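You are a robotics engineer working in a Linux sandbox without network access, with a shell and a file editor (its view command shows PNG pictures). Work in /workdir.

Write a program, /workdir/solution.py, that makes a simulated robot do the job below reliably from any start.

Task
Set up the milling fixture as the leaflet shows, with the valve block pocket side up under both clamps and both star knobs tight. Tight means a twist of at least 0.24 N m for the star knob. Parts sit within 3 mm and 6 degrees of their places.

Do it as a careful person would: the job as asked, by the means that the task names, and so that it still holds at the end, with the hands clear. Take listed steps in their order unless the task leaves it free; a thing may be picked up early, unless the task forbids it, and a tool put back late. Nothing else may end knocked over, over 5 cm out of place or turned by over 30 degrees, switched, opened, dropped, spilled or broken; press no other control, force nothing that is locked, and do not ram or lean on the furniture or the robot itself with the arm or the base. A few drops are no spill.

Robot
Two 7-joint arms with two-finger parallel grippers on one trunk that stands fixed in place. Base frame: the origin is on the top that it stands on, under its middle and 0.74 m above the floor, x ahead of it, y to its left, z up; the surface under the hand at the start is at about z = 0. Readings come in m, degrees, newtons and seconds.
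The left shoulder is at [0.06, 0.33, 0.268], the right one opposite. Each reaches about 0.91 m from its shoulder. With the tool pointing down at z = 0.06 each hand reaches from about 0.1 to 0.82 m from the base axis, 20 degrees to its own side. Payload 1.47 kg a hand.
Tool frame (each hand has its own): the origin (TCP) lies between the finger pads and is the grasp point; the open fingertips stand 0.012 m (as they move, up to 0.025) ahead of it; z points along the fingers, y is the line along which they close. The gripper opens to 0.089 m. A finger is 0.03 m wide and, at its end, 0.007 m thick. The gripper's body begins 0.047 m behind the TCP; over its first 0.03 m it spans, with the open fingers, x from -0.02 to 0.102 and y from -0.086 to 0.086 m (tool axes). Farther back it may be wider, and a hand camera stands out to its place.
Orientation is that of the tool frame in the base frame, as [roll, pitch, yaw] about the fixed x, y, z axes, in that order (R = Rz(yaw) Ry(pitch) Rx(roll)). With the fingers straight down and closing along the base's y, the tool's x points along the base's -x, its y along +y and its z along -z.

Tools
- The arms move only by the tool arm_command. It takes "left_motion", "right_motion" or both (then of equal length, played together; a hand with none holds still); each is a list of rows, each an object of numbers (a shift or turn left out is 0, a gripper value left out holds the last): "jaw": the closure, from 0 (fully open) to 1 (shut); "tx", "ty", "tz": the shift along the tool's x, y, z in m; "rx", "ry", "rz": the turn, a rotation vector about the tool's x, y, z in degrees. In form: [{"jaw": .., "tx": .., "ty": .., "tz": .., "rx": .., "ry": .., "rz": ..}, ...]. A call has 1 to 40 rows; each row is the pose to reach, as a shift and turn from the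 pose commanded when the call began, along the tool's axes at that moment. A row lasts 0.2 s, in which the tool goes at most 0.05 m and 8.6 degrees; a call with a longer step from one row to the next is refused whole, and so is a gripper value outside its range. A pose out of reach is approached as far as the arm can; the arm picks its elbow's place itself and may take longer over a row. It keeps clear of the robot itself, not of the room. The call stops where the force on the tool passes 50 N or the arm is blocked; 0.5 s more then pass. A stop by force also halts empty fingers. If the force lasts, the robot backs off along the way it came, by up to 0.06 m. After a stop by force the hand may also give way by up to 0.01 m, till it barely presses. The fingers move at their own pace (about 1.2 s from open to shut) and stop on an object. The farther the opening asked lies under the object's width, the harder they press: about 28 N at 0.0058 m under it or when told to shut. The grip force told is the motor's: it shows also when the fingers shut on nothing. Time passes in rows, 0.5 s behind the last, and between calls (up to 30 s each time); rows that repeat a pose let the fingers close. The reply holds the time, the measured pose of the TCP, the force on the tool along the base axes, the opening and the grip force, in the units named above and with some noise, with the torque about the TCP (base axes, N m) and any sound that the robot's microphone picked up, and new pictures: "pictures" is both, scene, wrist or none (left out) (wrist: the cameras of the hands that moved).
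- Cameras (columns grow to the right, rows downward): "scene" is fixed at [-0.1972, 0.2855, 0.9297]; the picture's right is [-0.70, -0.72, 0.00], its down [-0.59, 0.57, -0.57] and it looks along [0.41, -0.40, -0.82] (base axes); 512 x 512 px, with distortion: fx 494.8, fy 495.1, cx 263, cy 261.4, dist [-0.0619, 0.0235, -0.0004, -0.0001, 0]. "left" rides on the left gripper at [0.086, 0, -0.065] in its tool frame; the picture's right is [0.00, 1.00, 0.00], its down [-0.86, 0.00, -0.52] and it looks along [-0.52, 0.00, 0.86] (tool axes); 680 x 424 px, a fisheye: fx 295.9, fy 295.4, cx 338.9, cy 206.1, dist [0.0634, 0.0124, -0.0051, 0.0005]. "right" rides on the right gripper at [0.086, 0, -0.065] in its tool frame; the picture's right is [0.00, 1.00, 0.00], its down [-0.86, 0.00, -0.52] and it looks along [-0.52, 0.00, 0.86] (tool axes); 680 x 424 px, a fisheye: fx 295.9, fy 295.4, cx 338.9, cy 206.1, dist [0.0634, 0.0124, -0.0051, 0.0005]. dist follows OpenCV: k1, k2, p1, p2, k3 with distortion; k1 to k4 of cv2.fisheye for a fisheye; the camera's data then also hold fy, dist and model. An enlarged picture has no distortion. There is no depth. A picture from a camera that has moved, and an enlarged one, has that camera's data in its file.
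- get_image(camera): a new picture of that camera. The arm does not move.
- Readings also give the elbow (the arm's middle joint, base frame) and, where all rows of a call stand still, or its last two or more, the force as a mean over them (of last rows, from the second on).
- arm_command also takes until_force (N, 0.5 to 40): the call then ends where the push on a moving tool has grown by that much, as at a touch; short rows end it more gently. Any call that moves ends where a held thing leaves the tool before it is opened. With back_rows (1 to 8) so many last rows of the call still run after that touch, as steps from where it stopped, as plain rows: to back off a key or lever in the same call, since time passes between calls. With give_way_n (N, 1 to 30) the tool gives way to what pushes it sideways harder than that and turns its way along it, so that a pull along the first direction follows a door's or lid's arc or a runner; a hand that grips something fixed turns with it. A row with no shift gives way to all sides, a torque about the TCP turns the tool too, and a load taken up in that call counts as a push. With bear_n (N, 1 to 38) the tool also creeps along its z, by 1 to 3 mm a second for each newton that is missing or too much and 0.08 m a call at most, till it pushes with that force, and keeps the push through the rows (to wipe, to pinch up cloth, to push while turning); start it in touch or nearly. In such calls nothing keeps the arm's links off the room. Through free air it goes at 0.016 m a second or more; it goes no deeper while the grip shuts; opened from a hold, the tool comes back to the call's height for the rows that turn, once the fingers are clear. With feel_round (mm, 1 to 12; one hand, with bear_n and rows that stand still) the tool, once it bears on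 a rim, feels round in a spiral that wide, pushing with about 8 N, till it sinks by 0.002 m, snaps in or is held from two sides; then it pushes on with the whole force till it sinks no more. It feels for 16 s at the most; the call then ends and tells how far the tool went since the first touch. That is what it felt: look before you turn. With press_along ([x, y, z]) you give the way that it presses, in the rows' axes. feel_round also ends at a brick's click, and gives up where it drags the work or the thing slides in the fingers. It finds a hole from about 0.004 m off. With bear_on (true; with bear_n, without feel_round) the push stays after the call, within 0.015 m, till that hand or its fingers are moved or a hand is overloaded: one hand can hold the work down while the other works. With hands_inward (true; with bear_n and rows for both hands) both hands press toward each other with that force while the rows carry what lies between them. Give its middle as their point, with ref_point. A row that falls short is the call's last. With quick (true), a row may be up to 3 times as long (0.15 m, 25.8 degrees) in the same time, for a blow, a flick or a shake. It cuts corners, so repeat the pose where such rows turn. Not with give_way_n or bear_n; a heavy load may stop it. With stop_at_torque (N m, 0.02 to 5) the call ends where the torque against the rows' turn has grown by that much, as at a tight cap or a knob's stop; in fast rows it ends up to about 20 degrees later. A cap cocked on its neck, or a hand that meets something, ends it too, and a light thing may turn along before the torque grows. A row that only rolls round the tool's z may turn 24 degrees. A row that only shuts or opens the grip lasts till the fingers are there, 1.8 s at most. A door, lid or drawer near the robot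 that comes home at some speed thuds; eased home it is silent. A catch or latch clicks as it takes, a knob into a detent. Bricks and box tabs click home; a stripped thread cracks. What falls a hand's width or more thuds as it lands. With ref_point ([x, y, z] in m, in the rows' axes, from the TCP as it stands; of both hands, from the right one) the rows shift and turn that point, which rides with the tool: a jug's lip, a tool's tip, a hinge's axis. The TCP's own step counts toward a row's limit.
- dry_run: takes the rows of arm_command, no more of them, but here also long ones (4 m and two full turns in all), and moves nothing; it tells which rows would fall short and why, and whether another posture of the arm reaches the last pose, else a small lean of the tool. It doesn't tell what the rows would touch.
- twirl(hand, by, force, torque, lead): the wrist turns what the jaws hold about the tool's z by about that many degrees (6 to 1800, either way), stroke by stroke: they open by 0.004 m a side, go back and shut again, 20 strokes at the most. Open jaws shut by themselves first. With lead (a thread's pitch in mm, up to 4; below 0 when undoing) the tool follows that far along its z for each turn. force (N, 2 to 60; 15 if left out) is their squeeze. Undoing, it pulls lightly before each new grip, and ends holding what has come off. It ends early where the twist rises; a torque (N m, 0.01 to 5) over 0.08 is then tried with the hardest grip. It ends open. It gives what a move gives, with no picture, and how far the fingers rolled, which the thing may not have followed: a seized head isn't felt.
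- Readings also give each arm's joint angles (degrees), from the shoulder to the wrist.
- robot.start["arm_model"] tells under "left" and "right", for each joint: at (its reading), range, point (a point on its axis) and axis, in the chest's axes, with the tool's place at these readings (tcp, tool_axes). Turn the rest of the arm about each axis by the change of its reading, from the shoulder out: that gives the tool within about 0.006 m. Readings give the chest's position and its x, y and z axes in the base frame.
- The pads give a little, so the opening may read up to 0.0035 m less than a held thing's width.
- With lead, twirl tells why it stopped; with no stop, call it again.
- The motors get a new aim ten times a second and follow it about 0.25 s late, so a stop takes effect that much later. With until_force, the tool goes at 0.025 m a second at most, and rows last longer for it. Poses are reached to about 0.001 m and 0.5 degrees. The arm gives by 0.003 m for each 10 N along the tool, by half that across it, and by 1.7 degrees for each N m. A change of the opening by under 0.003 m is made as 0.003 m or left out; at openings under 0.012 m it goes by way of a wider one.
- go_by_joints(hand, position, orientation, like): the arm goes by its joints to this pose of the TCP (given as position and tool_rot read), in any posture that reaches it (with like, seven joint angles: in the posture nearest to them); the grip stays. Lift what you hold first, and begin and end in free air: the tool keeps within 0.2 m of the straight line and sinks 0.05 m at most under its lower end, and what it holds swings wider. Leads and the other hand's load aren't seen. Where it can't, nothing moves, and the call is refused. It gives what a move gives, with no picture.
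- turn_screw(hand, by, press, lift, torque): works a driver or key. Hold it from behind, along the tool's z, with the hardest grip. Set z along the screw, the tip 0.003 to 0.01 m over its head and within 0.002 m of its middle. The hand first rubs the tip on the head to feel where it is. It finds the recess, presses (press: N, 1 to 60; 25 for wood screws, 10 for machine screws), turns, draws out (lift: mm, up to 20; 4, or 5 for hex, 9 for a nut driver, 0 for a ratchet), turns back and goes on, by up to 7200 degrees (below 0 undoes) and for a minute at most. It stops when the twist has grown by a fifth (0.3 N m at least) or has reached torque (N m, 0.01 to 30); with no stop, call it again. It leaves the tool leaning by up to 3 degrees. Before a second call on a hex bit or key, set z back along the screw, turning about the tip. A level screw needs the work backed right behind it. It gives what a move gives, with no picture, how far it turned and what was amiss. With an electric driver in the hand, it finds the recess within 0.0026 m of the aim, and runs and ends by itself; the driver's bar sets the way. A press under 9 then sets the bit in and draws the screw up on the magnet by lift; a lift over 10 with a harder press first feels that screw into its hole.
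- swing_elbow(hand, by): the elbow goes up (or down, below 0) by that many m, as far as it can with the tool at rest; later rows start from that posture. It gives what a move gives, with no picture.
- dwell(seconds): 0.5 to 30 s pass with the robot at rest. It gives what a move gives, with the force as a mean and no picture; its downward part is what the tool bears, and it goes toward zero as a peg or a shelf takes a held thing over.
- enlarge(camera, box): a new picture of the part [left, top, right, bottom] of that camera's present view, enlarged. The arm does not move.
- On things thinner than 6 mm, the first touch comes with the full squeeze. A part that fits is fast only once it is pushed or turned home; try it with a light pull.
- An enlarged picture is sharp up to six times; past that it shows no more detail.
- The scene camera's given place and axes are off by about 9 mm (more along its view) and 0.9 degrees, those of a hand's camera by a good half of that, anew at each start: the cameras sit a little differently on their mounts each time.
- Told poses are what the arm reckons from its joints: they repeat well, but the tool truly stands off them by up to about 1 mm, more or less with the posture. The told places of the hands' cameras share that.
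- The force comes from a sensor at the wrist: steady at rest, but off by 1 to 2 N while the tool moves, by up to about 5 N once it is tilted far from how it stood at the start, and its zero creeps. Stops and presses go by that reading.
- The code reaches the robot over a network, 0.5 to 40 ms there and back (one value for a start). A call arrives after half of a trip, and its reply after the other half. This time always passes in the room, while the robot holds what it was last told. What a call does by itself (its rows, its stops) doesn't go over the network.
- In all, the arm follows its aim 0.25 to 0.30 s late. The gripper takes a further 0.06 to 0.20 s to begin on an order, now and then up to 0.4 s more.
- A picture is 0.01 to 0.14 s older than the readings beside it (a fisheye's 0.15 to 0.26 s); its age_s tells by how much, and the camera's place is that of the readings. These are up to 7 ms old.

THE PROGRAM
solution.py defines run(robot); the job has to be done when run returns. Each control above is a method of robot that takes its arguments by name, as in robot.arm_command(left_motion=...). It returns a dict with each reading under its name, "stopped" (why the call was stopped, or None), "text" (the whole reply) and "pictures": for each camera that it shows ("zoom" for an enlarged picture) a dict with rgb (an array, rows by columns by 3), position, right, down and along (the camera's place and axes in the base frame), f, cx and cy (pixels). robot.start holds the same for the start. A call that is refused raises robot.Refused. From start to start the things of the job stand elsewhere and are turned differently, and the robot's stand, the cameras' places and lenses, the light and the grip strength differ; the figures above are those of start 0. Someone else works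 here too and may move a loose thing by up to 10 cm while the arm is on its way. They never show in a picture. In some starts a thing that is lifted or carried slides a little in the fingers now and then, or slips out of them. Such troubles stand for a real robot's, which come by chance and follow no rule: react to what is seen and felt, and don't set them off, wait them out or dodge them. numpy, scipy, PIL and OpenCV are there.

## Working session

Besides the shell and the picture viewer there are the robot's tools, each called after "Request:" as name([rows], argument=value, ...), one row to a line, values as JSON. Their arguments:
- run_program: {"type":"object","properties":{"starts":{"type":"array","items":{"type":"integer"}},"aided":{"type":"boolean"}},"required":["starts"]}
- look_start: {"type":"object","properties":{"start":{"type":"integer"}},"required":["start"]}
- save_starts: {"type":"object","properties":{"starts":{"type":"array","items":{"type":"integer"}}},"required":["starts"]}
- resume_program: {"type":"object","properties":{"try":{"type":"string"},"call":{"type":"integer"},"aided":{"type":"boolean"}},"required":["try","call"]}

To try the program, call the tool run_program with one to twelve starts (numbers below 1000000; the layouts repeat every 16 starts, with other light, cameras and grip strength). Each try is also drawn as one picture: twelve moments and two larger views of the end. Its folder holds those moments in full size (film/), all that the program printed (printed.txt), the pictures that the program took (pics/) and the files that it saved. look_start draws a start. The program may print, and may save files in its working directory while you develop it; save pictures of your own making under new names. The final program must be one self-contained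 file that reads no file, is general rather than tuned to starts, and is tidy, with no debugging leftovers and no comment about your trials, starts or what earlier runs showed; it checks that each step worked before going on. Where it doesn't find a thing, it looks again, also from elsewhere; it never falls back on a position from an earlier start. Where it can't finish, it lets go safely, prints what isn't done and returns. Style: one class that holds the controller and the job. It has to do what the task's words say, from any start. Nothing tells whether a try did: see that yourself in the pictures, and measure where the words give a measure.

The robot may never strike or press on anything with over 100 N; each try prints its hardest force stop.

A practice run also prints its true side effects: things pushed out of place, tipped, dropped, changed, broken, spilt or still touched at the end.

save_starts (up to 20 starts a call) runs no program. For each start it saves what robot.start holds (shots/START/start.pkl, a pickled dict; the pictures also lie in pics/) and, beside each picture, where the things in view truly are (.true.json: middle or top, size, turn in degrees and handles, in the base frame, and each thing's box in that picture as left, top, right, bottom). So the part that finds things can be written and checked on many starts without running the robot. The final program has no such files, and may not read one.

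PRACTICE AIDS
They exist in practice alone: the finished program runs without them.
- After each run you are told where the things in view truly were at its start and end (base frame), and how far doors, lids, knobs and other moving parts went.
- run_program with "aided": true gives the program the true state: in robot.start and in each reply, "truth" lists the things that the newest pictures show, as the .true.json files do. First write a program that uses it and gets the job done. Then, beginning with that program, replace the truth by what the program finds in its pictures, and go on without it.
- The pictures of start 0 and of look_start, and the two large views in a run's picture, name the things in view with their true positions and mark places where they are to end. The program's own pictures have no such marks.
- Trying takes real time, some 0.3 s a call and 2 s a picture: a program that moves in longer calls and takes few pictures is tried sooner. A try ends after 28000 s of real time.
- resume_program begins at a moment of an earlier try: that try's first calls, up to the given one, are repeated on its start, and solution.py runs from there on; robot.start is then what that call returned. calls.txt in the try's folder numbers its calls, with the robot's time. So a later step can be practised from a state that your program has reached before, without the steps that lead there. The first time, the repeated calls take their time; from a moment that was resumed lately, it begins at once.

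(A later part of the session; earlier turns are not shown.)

```bash
cd /workdir && ls -la . src dev runs && cat src/00_head.py src/10_init.py
```

```text
.:
total 100
drwxr-xr-x 10 agent agent  4096 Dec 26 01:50 .
drwxr-xr-x 22 root  root   4096 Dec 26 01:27 ..
drwxr-xr-x  2 agent agent  4096 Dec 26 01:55 __pycache__
-rwxr-xr-x  1 agent agent   239 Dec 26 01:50 build.sh
drwxr-xr-x  2 agent agent  4096 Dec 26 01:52 dev
drwxr-xr-x  2 agent agent  4096 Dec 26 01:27 pics
drwxr-xr-x 12 agent agent  4096 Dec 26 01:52 runs
drwxr-xr-x 18 agent agent  4096 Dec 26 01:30 shots
-rw-r--r--  1 agent agent 49595 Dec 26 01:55 solution.py
drwxr-xr-x  2 agent agent  4096 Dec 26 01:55 src
drwxr-xr-x  3 agent agent  4096 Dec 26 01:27 start0
drwxr-xr-x  2 agent agent  4096 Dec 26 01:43 tmp

dev:
total 92
drwxr-xr-x  2 agent agent  4096 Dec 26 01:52 .
drwxr-xr-x 10 agent agent  4096 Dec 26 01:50 ..
-rw-r--r--  1 agent agent   428 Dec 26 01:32 e1.py
-rw-r--r--  1 agent agent  1162 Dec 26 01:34 e2.py
-rw-r--r--  1 agent agent  1484 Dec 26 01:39 e3.py
-rw-r--r--  1 agent agent  1889 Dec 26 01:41 e4.py
-rw-r--r--  1 agent agent  2245 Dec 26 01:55 e5.py
-rw-r--r--  1 agent agent   513 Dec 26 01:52 e6.py
-rw-r--r--  1 agent agent  1325 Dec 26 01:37 geo.py
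-rw-r--r--  1 agent agent 47350 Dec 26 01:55 job.py
-rw-r--r--  1 agent agent  2874 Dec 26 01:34 lib.py
-rw-r--r--  1 agent agent   795 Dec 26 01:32 mont.py

runs:
total 48
drwxr-xr-x 12 agent agent 4096 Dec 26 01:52 .
drwxr-xr-x 10 agent agent 4096 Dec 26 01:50 ..
drwxr-xr-x  3 agent agent 4096 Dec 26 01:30 002_start1
drwxr-xr-x  4 agent agent 4096 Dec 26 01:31 003_start0
drwxr-xr-x  4 agent agent 4096 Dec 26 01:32 004_start0
drwxr-xr-x  4 agent agent 4096 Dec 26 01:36 005_start0
drwxr-xr-x  4 agent agent 4096 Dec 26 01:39 006_start0
drwxr-xr-x  4 agent agent 4096 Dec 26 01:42 007_start8
drwxr-xr-x  4 agent agent 4096 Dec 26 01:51 008_start0
drwxr-xr-x  4 agent agent 4096 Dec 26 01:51 008_start3
drwxr-xr-x  4 agent agent 4096 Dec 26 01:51 008_start7
drwxr-xr-x  4 agent agent 4096 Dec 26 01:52 009_start14

src:
total 64
drwxr-xr-x  2 agent agent  4096 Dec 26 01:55 .
drwxr-xr-x 10 agent agent  4096 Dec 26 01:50 ..
-rw-r--r--  1 agent agent 11448 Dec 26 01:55 00_head.py
-rw-r--r--  1 agent agent  1807 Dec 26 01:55 10_init.py
-rw-r--r--  1 agent agent 12867 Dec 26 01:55 20_motion.py
-rw-r--r--  1 agent agent  3845 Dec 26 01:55 30_camera.py
-rw-r--r--  1 agent agent 11675 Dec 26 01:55 35_edges.py
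-rw-r--r--  1 agent agent  5708 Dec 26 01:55 40_furniture.py
"""Sets up the milling fixture as its leaflet shows.

The hand cameras are calibrated on the hole pattern of the base plate, and every thing is found by
fitting the edges of its model to the pictures.  Each part is then picked, measured in the hand, lowered
onto its seat under force control and checked.  A part that lies the wrong way up, or where no grasp
suits its seat, is first put down again on a free spot.  Lengths are in m, angles in degrees.
"""
from types import SimpleNamespace as Record

import cv2
import numpy as np
from scipy.optimize import least_squares
from scipy.spatial.transform import Rotation

MM = 0.001
HANDS = ("left", "right")
UP = np.array([0.0, 0.0, 1.0])


# ---------------------------------------------------------------------------------------------- poses

def pose(position=(0, 0, 0), yaw=0.0, tilt=0.0):
    """A 4 x 4 pose: tilted about its y, turned about the vertical, then shifted."""
    a, b = np.radians(yaw), np.radians(tilt)
    ca, sa, cb, sb = np.cos(a), np.sin(a), np.cos(b), np.sin(b)
    return np.array([[ca * cb, -sa, ca * sb, position[0]], [sa * cb, ca, sa * sb, position[1]],
                     [-sb, 0.0, cb, position[2]], [0.0, 0.0, 0.0, 1.0]])


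def twist(values):
    """The pose made of a shift (first three values) and a rotation vector in radians."""
    result = np.eye(4)
    result[:3, :3] = Rotation.from_rotvec(values[3:]).as_matrix()
    result[:3, 3] = values[:3]
    return result


def untwist(frame):
    return np.r_[frame[:3, 3], Rotation.from_matrix(frame[:3, :3]).as_rotvec()]


def inverse(frame):
    result = np.eye(4)
    result[:3, :3] = frame[:3, :3].T
    result[:3, 3] = -frame[:3, :3].T @ frame[:3, 3]
    return result


def apply(frame, points):
    return np.asarray(points) @ frame[:3, :3].T + frame[:3, 3]


def shifted(frame, shift):
    result = frame.copy()
    result[:3, 3] += shift
    return result


def tool_pose(position, yaw, lean=0.0):
    """Fingers down with the camera on the side `yaw`; a positive lean raises the camera's side."""
    return pose(position, yaw) @ np.diag([1.0, -1.0, -1.0, 1.0]) @ pose(tilt=lean)


def yaw_and_lean(tool):
    yaw = np.degrees(np.arctan2(tool[0, 1], -tool[1, 1]))
    return yaw, np.degrees(np.arctan2(tool[2, 0], -tool[2, 2]))


def heading(vector):
    return np.degrees(np.arctan2(vector[1], vector[0]))


def wrap(angle):
    return (angle + 180.0) % 360.0 - 180.0


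def norm(vectors):
    return np.linalg.norm(vectors, axis=-1)


def unit(vectors):
    return vectors / (norm(vectors)[..., None] + 1e-12)


# --------------------------------------------------------------------------------------------- shapes
# Shapes are written in mm.  A loft is a stack of rings; a solid is a rounded box, for clearance and sight.

def ring(radius, height, at=(0, 0), lobes=0.0):
    angle = np.linspace(0, 2 * np.pi, 48, endpoint=False)
    radius = radius + lobes * np.cos(6 * angle)
    return np.c_[at[0] + radius * np.sin(angle), at[1] - radius * np.cos(angle), np.full(48, height)]


def lathe(*profile, at=(0, 0)):
    return np.array([ring(radius, height, at) for radius, height in profile])


def bore(x, y, radius, top):
    """The mouth of a hole, out to the edge of its chamfer."""
    return lathe((radius + 1, top), (radius, top), (radius - 1, top - 1), at=(x, y))


def prism(outline, bottom, top, chamfer):
    outline = np.array(outline, float)
    inset = outline * (1 - chamfer / np.abs(outline).max(0))
    layers = ((inset / 9, bottom), (inset, bottom), (outline, bottom + chamfer), (outline, top - chamfer),
              (inset, top), (inset / 9, top))
    return np.array([np.c_[xy, np.full(len(xy), height)] for xy, height in layers])


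def rounded(half_x, half_y, radius):
    return [(sx * (half_x - radius) + radius * np.cos(a), sy * (half_y - radius) + radius * np.sin(a))
            for k, (sx, sy) in enumerate(((1, 1), (-1, 1), (-1, -1), (1, -1)))
            for a in (k + np.linspace(0, 1, 5)) * np.pi / 2]


def cylinder(radius, bottom, top, at=(0, 0)):
    return at[0], at[1], 0, 0, radius, bottom, top


def box(half_x, half_y, bottom, top, at=(0, 0), radius=0):
    return at[0], at[1], half_x - radius, half_y - radius, radius, bottom, top


def shape(lofts, solids, spacing=1.5):
    """Samples every edge of the lofts, with its direction and the normals of the two faces at it."""
    edges = []
    for rings in lofts:
        ahead = np.roll(rings, -1, 1)
        faces = unit(np.cross(ahead[:-1] - rings[1:], ahead[1:] - rings[:-1]))
        for group in ((rings[1:-1], ahead[1:-1], faces[:-1], faces[1:]),
                      (rings[:-1], rings[1:], np.roll(faces, 1, 1), faces)):
            edges.append(np.stack(group, 2).reshape(-1, 4, 3))
    edges = np.concatenate(edges or [np.zeros((0, 4, 3))])
    edges = edges[(edges[:, 2] * edges[:, 3]).sum(1) < 0.9999]
    length = norm(edges[:, 1] - edges[:, 0])
    count = np.ceil(length / spacing).astype(int)
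    index = np.repeat(np.arange(len(edges)), count)
    share = (np.arange(len(index)) - (np.cumsum(count) - count)[index] + 0.5) / count[index]
    start, end, one, other = edges[index].transpose(1, 0, 2)
    solids = np.array(solids, float) * MM
    corners = [np.concatenate([ring(r, z, (x + sx * hx, y + sy * hy))[::4] for z in (z0, z1)
                               for sx, sy in ((1, 1), (-1, 1), (-1, -1), (1, -1))])
               for x, y, hx, hy, r, z0, z1 in solids]
    corners = [np.unique(points.round(5), axis=0) for points in corners]
    hull = np.concatenate(corners)
    return Record(points=(start + share[:, None] * (end - start)) * MM, tangents=unit(end - start),
                  one=one, other=other, sharp=(one * other).sum(1) < 0.85, length=(length / count)[index],
                  solids=solids, corners=corners, hull=hull, middle=(hull.min(0) + hull.max(0)) / 2,
                  reach=norm(hull.max(0) - hull.min(0)) / 2)


def distance(solids, points):
    """Signed distance from points (in the solids' frame) to the nearest of the solids."""
    result = np.inf
    for x, y, half_x, half_y, radius, bottom, top in solids:
        a, b = np.abs(points[..., 0] - x) - half_x, np.abs(points[..., 1] - y) - half_y
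        flat = np.hypot(np.maximum(a, 0), np.maximum(b, 0)) + np.minimum(np.maximum(a, b), 0) - radius
        tall = np.maximum(bottom - points[..., 2], points[..., 2] - top)
        result = np.minimum(result, np.hypot(np.maximum(flat, 0), np.maximum(tall, 0))
                            + np.minimum(np.maximum(flat, tall), 0))
    return result


def pin_shape(radius):
    return shape([lathe((0.1, 0), (radius - 1.5, 0), (radius, 1.5), (radius, 44.5), (radius - 1.5, 46), (0.1, 46))],
                 [cylinder(radius, 0, 46)])


PLATE_TOP = 30
PLATE_HOLES = ((0, -56, 6), (54, 18, 6), (54, -18, 6), (-54, 0, 6), (-26, 12, 5.2), (24, 12, 7.3),
               (116, 0, 6), (-116, 0, 6))
PLATE_SCREWS = ((122, 58), (122, -58), (-122, 58), (-122, -58))
STUDS = ((84, 0), (-84, 0))
STUD_TOP = 92.5
HOLDER_TOP = 20
HOLDER_PEGS = ((-78, 58), (-26, 58))
HOLDER_HOLES = tuple((x, y) for y in (0, -58) for x in (-78, -26, 26, 78))
SPIGOT = ((0.1, 0), (4, 0), (5, 1), (5, 13))
SPHERE = tuple((9 * np.sin(a), 46 - 9 * np.cos(a)) for a in np.linspace(0.46, 3.13, 13))

SHAPES = {
    "plate": shape([prism(rounded(136, 72, 8), 8, PLATE_TOP, 1)]
                   + [bore(x, y, r, PLATE_TOP) for x, y, r in PLATE_HOLES],
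                   [box(136, 72, 0, PLATE_TOP, radius=8)] + [cylinder(4, PLATE_TOP, STUD_TOP, at) for at in STUDS]
                   + [cylinder(6.5, PLATE_TOP, PLATE_TOP + 4, at) for at in PLATE_SCREWS], 4),
    "holder": shape([prism(rounded(103, 83, 6), 0, HOLDER_TOP, 1)]
                    + [bore(x, y, 6.2, HOLDER_TOP) for x, y in HOLDER_HOLES],
                    [box(103, 83, 0, HOLDER_TOP, radius=6)] + [cylinder(7.5, 0, 29, at) for at in HOLDER_PEGS], 4),
    "leaflet": shape([prism([(0, -210), (297, -210), (297, 210), (0, 210)], -1, 0, 0.01)],
                     [box(148.5, 210, -2, 0, at=(148.5, 0))], 6),
    "button": shape([lathe(*SPIGOT, (7.5, 13), (8, 13.5), (8, 24), (7, 25), (0.1, 25))],
                    [cylinder(5, 0, 13), cylinder(8, 13, 25)]),
    "thick pin": pin_shape(6),
    "thin pin": pin_shape(4),
    "post": shape([lathe(*SPIGOT, (9.5, 13), (10, 13.5), (10, 48.3), (9.3, 49), (4, 49), (4, 54.5), (2.5, 56),
                         (0.1, 56))], [cylinder(5, 0, 13), cylinder(10, 13, 49), cylinder(4, 49, 56)]),
    "ball": shape([lathe(*SPIGOT, (8.5, 13), (9, 13.5), (9, 25), (7, 27), (4, 27), *SPHERE)],
                  [cylinder(5, 0, 13), cylinder(9, 13, 26), cylinder(4, 26, 40), cylinder(6, 39, 55),
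                   cylinder(9, 43, 49)]),
    "washer": shape([lathe((4.3, 3), (4.3, 1), (5.3, 0), (11.2, 0), (12, 0.8), (12, 5.2), (11.2, 6), (5.3, 6),
                           (4.3, 5), (4.3, 3))], [cylinder(12, 0, 6)]),
    "knob": shape([np.array([ring(0.1, 0), ring(4.5, 0), ring(8.5, 0), ring(9, 0.5), ring(9, 14),
                             ring(16.5, 14, lobes=2), ring(18, 15.5, lobes=2), ring(18, 26.5, lobes=2),
                             ring(16.5, 28, lobes=2), ring(0.1, 28)])],
                  [cylinder(9, 0, 14), cylinder(17.5, 14, 28)]),
    "clamp": shape([prism([(38, -7), (38, 7), (24, 14), (-38, 14), (-38, -14), (24, -14)], 0, 12, 0.6),
                    bore(-26, 0, 5.3, 12), bore(6, 0, 5.3, 12)], [box(32, 14, 0, 12, at=(-6, 0)), box(38, 7, 0, 12)], 2),
    "block": shape([prism(rounded(65, 28, 3), 0, 24, 0.8), bore(24, 12, 7.3, 24), bore(-26, 12, 5.3, 24),
                    bore(0, -9, 14, 24)], [box(65, 28, 0, 24, radius=3)], 3),
    "column": shape([], [cylinder(64, 0, 12), cylinder(48, 0, 170), cylinder(62, 150, 335)]),
    "parked arm": shape([], [cylinder(110, 160, 370), box(330, 100, 340, 720, at=(250, 0), radius=60)]),
    "mast": shape([], [cylinder(42, 0, 90), box(75, 30, 70, 110, at=(-25, 0)), box(60, 28, 110, 700, at=(-35, 0))]),
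}

# The gripper: fingertip travel, and the boxes (x, y and z ranges in the tool frame, mm) that make up the hand.
FULL_GAP = 0.089
PAD_HALF_WIDTH = 0.015
PAD_LENGTH = 0.040
HAND_BOXES = (((-26, 32), (-50, 50), (-80, -46)), ((-38, 38), (-50, 50), (-170, -80)),
              ((-60, -30), (-18, 18), (-122, -78)), ((70, 108), (-18, 18), (-100, -64)),
              ((30, 75), (-10, 10), (-128, -84)), ((-46, 46), (-46, 46), (-300, -170)))


def fingertip(gap):
    """How far the fingertips stand ahead of the TCP at an opening."""
    return np.sqrt(0.055 ** 2 - (gap / 2 - 0.009) ** 2) - 0.0297


def finger_boxes(gap):
    tip, inner = fingertip(gap) / MM, gap / 2 / MM
    boxes = (((-15, 15), (inner, inner + 7), (tip - 9, tip)), ((-15, 15), (inner, inner + 12.5), (tip - 40, tip - 9)),
             ((-15, 15), (inner, inner + 17), (tip - 55, tip - 40)),
             ((-9, 9), (inner + 10, inner + 34), (tip - 75, tip - 50)),
             ((-9, 9), (inner + 20, min(inner + 51, 86)), (tip - 90, tip - 60)))
    return [(x, (side * y[0], side * y[1]), z) for x, y, z in boxes for side in (1, -1)]


def box_points(ranges, spacing=1e3):
    """Points on the faces of a box given in mm; only its corners unless a spacing is given."""
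    axes = [np.linspace(a, b, int(np.ceil(abs(b - a) / spacing)) + 1) for a, b in ranges]
    grid = np.stack(np.meshgrid(*axes, indexing="ij"), -1)
    outer = np.ones(grid.shape[:3], bool)
    outer[1:-1, 1:-1, 1:-1] = False
    return grid[outer] * MM

# Joint angles that are comfortable, and those beyond which no pose is planned.
EASY_JOINTS = np.array([[-100.0, -55, -1, 50, -70, 35, -125], [100, 60, 1, 155, 70, 130, 125]])
SAFE_JOINTS = np.array([[-160.0, -105, -2, 30, -125, 8, -168], [160, 100, 2, 177, 125, 170, 168]])
TRAVEL_ROOM = 0.025
PARK_AZIMUTH = 80
RAY_STEPS = np.array([2, 4, 6.5, 9, 12, 16, 20, 25, 30, 36, 43, 51, 60, 70]) * MM
EDGE_TRUST = 0.2
LEAFLET_SLOPE = 63


class FixtureJob:
    """The controller of the two arms, and the job that they do."""

    def __init__(self, robot):
        self.robot = robot
        self.state = start = robot.start
        self.arms = start["arm_model"]
        self.chest = pose(start["chest position"])
        self.chest[:3, :3] = np.array(start["chest axes"]).T
        self.bases = {hand: apply(self.chest, self.arms[hand]["point"][0]) * (1, 1, 0) for hand in HANDS}
        self.lenses = {hand: start["pictures"][hand] for hand in HANDS}
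        self.mounts = {hand: inverse(self.tool(hand)) @ self.told_camera(self.lenses[hand]) for hand in HANDS}
        self.mount_errors = {hand: np.eye(4) for hand in HANDS}
        self.calibrated = set()
        self.hand_clouds = {}
        self.parked = set()
        self.held = None
        self.wall = 0.70
        self.fixed = [self.thing("mast", np.eye(4))] + [self.thing("column", pose(base)) for base in self.bases.values()]
        self.parked_arms = {hand: self.thing("parked arm", pose(base, PARK_AZIMUTH * np.sign(base[1])))
                            for hand, base in self.bases.items()}
        self.plate = self.holder = self.leaflet = None
        self.parts = []

    @staticmethod
    def thing(kind, frame):
        return Record(kind=kind, shape=SHAPES[kind], pose=frame, seated=False)

    def check_hold(self, hand):
        pass
```

```bash
cd /workdir && cat src/20_motion.py src/30_camera.py
```

```text
    # ------------------------------------------------------------------------------------ arm model

    def chain(self, hand, angles):
        """Tool poses, joint points and joint axes for a batch of joint angles."""
        model = self.arms[hand]
        frames = np.tile(self.chest, (len(angles), 1, 1))
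        points, axes = [], []
        for k, (point, axis) in enumerate(zip(np.array(model["point"]), unit(np.array(model["axis"])))):
            points.append(frames[:, :3, :3] @ point + frames[:, :3, 3])
            axes.append(frames[:, :3, :3] @ axis)
            step = np.tile(np.eye(4), (len(angles), 1, 1))
            step[:, :3, :3] = Rotation.from_rotvec(np.radians(angles[:, k] - model["at"][k])[:, None] * axis).as_matrix()
            step[:, :3, 3] = point - step[:, :3, :3] @ point
            frames = frames @ step
        tool = pose(model["tcp"])
        tool[:3, :3] = np.array(model["tool_axes"]).T
        return frames @ tool, np.stack(points, 1), np.stack(axes, 1)

    def joint_signs(self, hand):
        """Which way the first and the last joint turn a downward tool about the vertical."""
        axes = self.chain(hand, np.array([[0.0, 0, 0, 100, 0, 80, 0]]))[2][0]
        return np.sign(axes[0, 2]), np.sign(axes[6, 2])

    def postures(self, hand, tools):
        """Elbow-up joint angles for tool poses, and how awkward each is (infinite if out of reach)."""
        tools = np.asarray(tools)
        first, last = self.joint_signs(hand)
        azimuth = heading((tools[:, :3, 3] - 0.2 * tools[:, :3, 2] - self.bases[hand]).T)
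        yaw = np.degrees(np.arctan2(tools[:, 0, 1], -tools[:, 1, 1]))
        angles = np.tile([0.0, -10, 0, 115, 0, 75, 0], (len(tools), 1))
        angles[:, 0], angles[:, 6] = first * azimuth, last * wrap(yaw - azimuth)
        free = [0, 1, 3, 4, 5, 6]
        for _ in range(25):
            frames, points, axes = self.chain(hand, angles)
            turn = Rotation.from_matrix(tools[:, :3, :3] @ frames[:, :3, :3].transpose(0, 2, 1)).as_rotvec()
            error = np.c_[tools[:, :3, 3] - frames[:, :3, 3], 0.2 * turn]
            slope = np.concatenate([np.cross(axes, frames[:, None, :3, 3] - points), 0.2 * axes], 2)[:, free]
            step = np.linalg.solve(slope @ slope.transpose(0, 2, 1) + 2e-4 * np.eye(6), slope @ error[..., None])[..., 0]
            angles[:, free] += np.degrees(step / np.maximum(1, np.abs(step).max(1, keepdims=True) / 0.35))
        angles[:, 6] = wrap(angles[:, 6])
        outside = np.maximum(EASY_JOINTS[0] - angles, angles - EASY_JOINTS[1]).clip(0)
        share = outside / np.where(angles < EASY_JOINTS[0], EASY_JOINTS[0] - SAFE_JOINTS[0], SAFE_JOINTS[1] - EASY_JOINTS[1])
        cost = 3 * (share ** 2).sum(1) + (np.abs(angles[:, [4, 6]]) / 180).sum(1) * 0.3
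        cost[(share.max(1) > 1) | (norm(error) > 2 * MM)] = np.inf
        return angles, cost

    # ------------------------------------------------------------------------------------ clearance

    def things(self):
        """Everything known to stand about, without what a hand holds."""
        held = self.held.part if self.held else None
        return [thing for thing in self.fixed + [self.plate, self.holder, self.leaflet] + self.parts
                if thing is not None and thing is not held]

    def hand_points(self, gap):
        """Points on the fingers, and on the rest of the hand, in the tool frame."""
        key = round(gap, 3)
        if key not in self.hand_clouds:
            boxes = finger_boxes(key)
            self.hand_clouds[key] = (np.concatenate([box_points(b, 7.5) for b in boxes[:4]]),
                                     np.concatenate([box_points(b, 12) for b in boxes[4:]]
                                                    + [box_points(b, 20) for b in HAND_BOXES]))
        return self.hand_clouds[key]

    def room(self, hand, points, ignore=(), table=True):
        """For each set of points (n x m x 3), the least distance to the table, the wall and the things."""
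        points = np.asarray(points)
        result = self.wall - points[..., 0].max(1)
        if table:
            result = np.minimum(result, points[..., 2].min(1))
        low, high = points.min(1), points.max(1)
        for thing in self.things() + [self.parked_arms[HANDS[hand == "left"]]]:
            if any(thing is other for other in ignore):
                continue
            hull = apply(thing.pose, thing.shape.hull)
            apart = norm(np.maximum(hull.min(0) - high, low - hull.max(0)).clip(0))
            near = apart < np.minimum(result, 0.06)
            if near.any():
                gaps = distance(thing.shape.solids, apply(inverse(thing.pose), points[near])).min(1)
                result[near] = np.minimum(result[near], gaps)
        return result

    def clearance(self, hand, tools, gap, ignore=(), table=True):
        """The room round the fingers and round the rest of the hand at each tool pose."""
        tools = np.asarray(tools)
        return [self.room(hand, cloud @ tools[:, :3, :3].transpose(0, 2, 1) + tools[:, None, :3, 3], ignore, table or k == 1)
                for k, cloud in enumerate(self.hand_points(gap))]

    # --------------------------------------------------------------------------------------- motion

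    def tool(self, hand):
        frame = pose(self.state[hand + "_position"])
        frame[:3, :3] = Rotation.from_euler("xyz", self.state[hand + "_tool_rot"], degrees=True).as_matrix()
        return frame

    def gap(self, hand):
        return self.state[hand + "_finger_gap"]

    def command(self, hand, rows, **options):
        """One arm command; tells why it stopped early, if it did."""
        self.state = self.robot.arm_command(**{hand + "_motion": rows}, **options)
        return self.state["stopped"]

    def set_gap(self, hand, gap):
        self.command(hand, [{"jaw": float(np.clip(1 - gap / FULL_GAP, 0, 1))}])

    @staticmethod
    def rows(start, tools):
        steps = [untwist(inverse(start) @ tool) for tool in tools]
        return [dict(zip(("tx", "ty", "tz", "rx", "ry", "rz"), map(float, np.r_[s[:3], np.degrees(s[3:])]))) for s in steps]

    @staticmethod
    def spaced(tools, stride, turn=7.5):
        """Poses along a path, no farther apart than a stride or a turn."""
        tools = list(tools)
        steps = [untwist(inverse(a) @ b) for a, b in zip(tools, tools[1:])]
        marks = np.cumsum([0] + [max(norm(s[:3]) / stride, np.degrees(norm(s[3:])) / turn) + 1e-6 for s in steps])
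        places = np.interp(np.linspace(0, marks[-1], int(np.ceil(marks[-1])) + 1)[1:], marks, np.arange(len(marks)))
        index = np.minimum(places.astype(int), len(steps) - 1)
        return [tools[k] @ twist(steps[k] * (place - k)) for k, place in zip(index, places)]

    def follow(self, hand, tools, stride=0.04, **options):
        """Moves along a path of tool poses; tells why it stopped early, if it did."""
        path = self.spaced([self.tool(hand)] + list(tools), stride)
        while path:
            start = self.tool(hand)
            path = self.spaced([start] + path, 1.15 * stride, 8.3) if len(path) > 1 else self.spaced([start] + path, stride)
            turns = [np.degrees(norm(untwist(inverse(start) @ tool)[3:])) for tool in path[:38]]
            count = next((k for k, turn in enumerate(turns) if turn > 170), len(turns))
            stopped = self.command(hand, self.rows(start, path[:count]), **options)
            self.check_hold(hand)
            if stopped:
                return stopped
            if count < len(path) and not self.arrived(hand, path[count - 1], 0.02, 5):
                return "out of reach"
            path = path[count:]
        return None

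    def arrived(self, hand, tool, shift=1.5 * MM, turn=1.0):
        error = untwist(inverse(self.tool(hand)) @ tool)
        return norm(error[:3]) < shift and np.degrees(norm(error[3:])) < turn

    def move(self, hand, tool, stride=0.04, exact=False):
        """A straight move through free air; true if the tool got there."""
        stopped = self.follow(hand, [tool], stride)
        for _ in range(2):
            if not stopped and not self.arrived(hand, tool, *((0.25 * MM, 0.3) if exact else (1.5 * MM, 1.0))):
                stopped = self.follow(hand, [tool], stride)
        return not stopped and self.arrived(hand, tool)

    def route(self, hand, goal):
        """The lowest clear way to a goal: out to a first pose, by the joints to a second, and in."""
        start, angles = self.tool(hand), np.array(self.state[hand + "_joint angles"])
        cloud = np.concatenate(self.hand_points(self.gap(hand)))
        if self.held:
            cloud = np.r_[cloud, apply(self.held.in_hand, self.held.part.shape.hull)]

        def room(tools):
            tools = np.asarray(tools)
            return self.room(hand, cloud @ tools[:, :3, :3].transpose(0, 2, 1) + tools[:, None, :3, 3]).min()

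        def drawn_back(tool, height, inward):
            radial = (tool[:3, 3] - self.bases[hand]) * (1, 1, 0)
            return shifted(tool, UP * max(0, height - tool[2, 3]) - unit(radial) * np.clip(norm(radial) - 0.35, 0, inward))

        ends = [(drawn_back(start, height, inward), drawn_back(goal, height, inward))
                for height in min(start[2, 3], goal[2, 3]) + np.array([0, 0.015, 0.03, 0.05, 0.08, 0.12, 0.17, 0.23, 0.3])
                for inward in (0, 0.07, 0.16)]
        targets, costs = self.postures(hand, [tool for pair in ends for tool in pair])
        wanted = min(TRAVEL_ROOM, room([start, goal]) - 2 * MM)
        best = (min(wanted, 3 * MM), None)
        for k, (first, second) in enumerate(ends):
            target = targets[2 * k + 1]
            if np.isinf(costs[2 * k + 1]) or (np.isinf(costs[2 * k]) and not np.allclose(first, start)):
                continue
            share = np.linspace(0, 1, 3 + int(np.abs(target - angles).max() / 4))[:, None]
            way = self.chain(hand, angles + share * (target - angles))[0]
            way[:, :3, 3] += (1 - share) * (first[:3, 3] - way[0, :3, 3]) + share * (second[:3, 3] - way[-1, :3, 3])
            least = room(self.spaced([start] + list(way) + [goal], 0.02, 10))
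            if least > best[0]:
                best = (least, Record(first=first, way=list(way[1:-1]) + [second], angles=target))
            if least >= wanted:
                break
        return best[1]

    def by_joints(self, hand, tool, angles):
        turn = Rotation.from_matrix(tool[:3, :3]).as_euler("xyz", degrees=True)
        try:
            self.state = self.robot.go_by_joints(hand=hand, position=tool[:3, 3].tolist(), orientation=turn.tolist(),
                                                 like=angles.tolist())
        except self.robot.Refused:
            return False
        self.check_hold(hand)
        return True

    def swing(self, hand, goal):
        """Takes a hand to a pose in free air; true if it got there."""
        stride = 0.025 if self.held else 0.04
        for _ in range(4):
            route = self.route(hand, goal)
            if route is None:
                return False
            change = np.abs(route.angles - self.state[hand + "_joint angles"])
            if change[[0, 2]].max() < 22:
                self.follow(hand, [route.first] + route.way + [goal], stride)
            elif not self.arrived(hand, route.first, 0.008, 3):
                if not self.move(hand, route.first, stride):
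                    return False
                continue
            elif not self.by_joints(hand, route.way[-1], route.angles):
                self.follow(hand, route.way, stride)
                self.by_joints(hand, self.tool(hand), self.postures(hand, [self.tool(hand)])[0][0])
            if self.arrived(hand, route.way[-1], 0.01, 3) and not self.arrived(hand, goal):
                self.follow(hand, [goal], stride)
            if self.arrived(hand, goal, 3 * MM, 2):
                return True
            if self.arrived(hand, route.first, 0.01, 3):
                break
        return False

    def travel(self, hand, goal):
        """Like swing, with the other arm parked first."""
        other = HANDS[hand == "left"]
        if other not in self.parked:
            self.park(other)
        self.parked.discard(hand)
        return self.swing(hand, goal)

    def park(self, hand):
        azimuth = PARK_AZIMUTH * np.sign(self.bases[hand][1])
        wrist = self.joint_signs(hand)[1] * self.state[hand + "_joint angles"][6]
        for radius, height in ((0.36, 0.34), (0.48, 0.38)):
            place = self.bases[hand] + apply(pose(yaw=azimuth), (radius, 0, height))
            goal = tool_pose(place, azimuth + np.clip(wrist, -110, 110))
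            if radius > 0.4 or abs(heading(self.tool(hand)[:3, 3] - self.bases[hand]) - azimuth) > 150:
                self.swing(hand, goal)
        self.parked.add(hand)

    # -------------------------------------------------------------------------------------- cameras

    @staticmethod
    def told_camera(picture):
        frame = pose(picture["position"])
        frame[:3, :3] = Rotation.from_matrix(np.array([picture["right"], picture["down"], picture["along"]]).T).as_matrix()
        return frame

    def camera(self, view):
        return view.told @ self.mount_errors[view.hand]

    @staticmethod
    def pixels(lens, points):
        """Projects points given in the camera's frame."""
        if lens.get("model") == "fisheye":
            aside = norm(points[..., :2]) + 1e-12
            angle = np.arctan2(aside, points[..., 2])
            scale = angle * np.polyval(np.r_[lens["dist"][::-1], 1], angle ** 2) / aside
        else:
            scale = 1 / np.maximum(points[..., 2], 1e-3)
        return points[..., :2] * scale[..., None] * (lens["f"], lens.get("fy", lens["f"])) + (lens["cx"], lens["cy"])

    def project(self, view, points):
        return self.pixels(view.lens, apply(inverse(self.camera(view)), points))

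    def on_level(self, view, pixels, height):
        """Where the rays through pixels of an enlarged picture meet a level plane."""
        camera, lens = self.camera(view), view.lens
        flat = (np.asarray(pixels, float) - (lens["cx"], lens["cy"])) / lens["f"]
        rays = np.concatenate([flat, np.ones(flat.shape[:-1] + (1,))], -1) @ camera[:3, :3].T
        return camera[:3, 3] + rays * ((height - camera[2, 3]) / np.minimum(rays[..., 2:], -0.05))

    def photograph(self, hand, points=None):
        """A picture from a hand: enlarged round the given points, else the camera's whole view."""
        if points is None:
            lens = self.robot.get_image(camera=hand)["pictures"][hand]
        else:
            camera = self.tool(hand) @ self.mounts[hand] @ self.mount_errors[hand]
            seen = self.pixels(self.lenses[hand], apply(inverse(camera), points))
            size = np.array(self.lenses[hand]["rgb"].shape[1::-1])
            half = np.clip(np.ptp(seen, axis=0).max() / 2, 55, 170)
            middle = np.clip((seen.min(0) + seen.max(0)) / 2, half, size - half)
            window = [int(v) for v in np.r_[middle - half, middle + half]]
            lens = self.robot.enlarge(camera=hand, box=window)["pictures"]["zoom"]
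        return Record(hand=hand, lens=lens, told=self.told_camera(lens), tool=self.tool(hand), gap=self.gap(hand),
                      held=self.held and Record(**vars(self.held)), cache={})

    def viewpoints(self, target, span, slant=0, hands=HANDS, lowest=0.0):
        """Reachable tool poses that look at a target from a distance, best first; `slant` is from the vertical."""
        found = []
        for hand in hands:
            tools, costs = [], []
            for lean in (31, 20, 10, 0, -10, -20):
                for yaw in range(0, 360, 15):
                    camera = tool_pose((0, 0, 0), yaw, lean) @ self.mounts[hand]
                    sight = camera[:3, :3] @ unit(np.array([0, -0.1, 1]))
                    tools.append(tool_pose(target - span * sight - camera[:3, 3], yaw, lean))
                    costs.append(abs(np.degrees(np.arccos(-sight[2])) - slant) / 15)
            tools = np.array(tools)
            costs = costs + self.postures(hand, tools)[1] + 0.5 * (hand in self.parked)
            costs += 0.4 * np.abs(wrap(np.array([yaw_and_lean(t)[0] for t in tools]) - yaw_and_lean(self.tool(hand))[0])) / 180
            good = np.flatnonzero(np.isfinite(costs) & (tools[:, 2, 3] >= lowest))
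            if len(good):
                room = np.minimum(*self.clearance(hand, tools[good], FULL_GAP))
                found += [Record(hand=hand, tool=tools[k], cost=costs[k]) for k in good[room > TRAVEL_ROOM]]
        return sorted(found, key=lambda viewpoint: viewpoint.cost)
```

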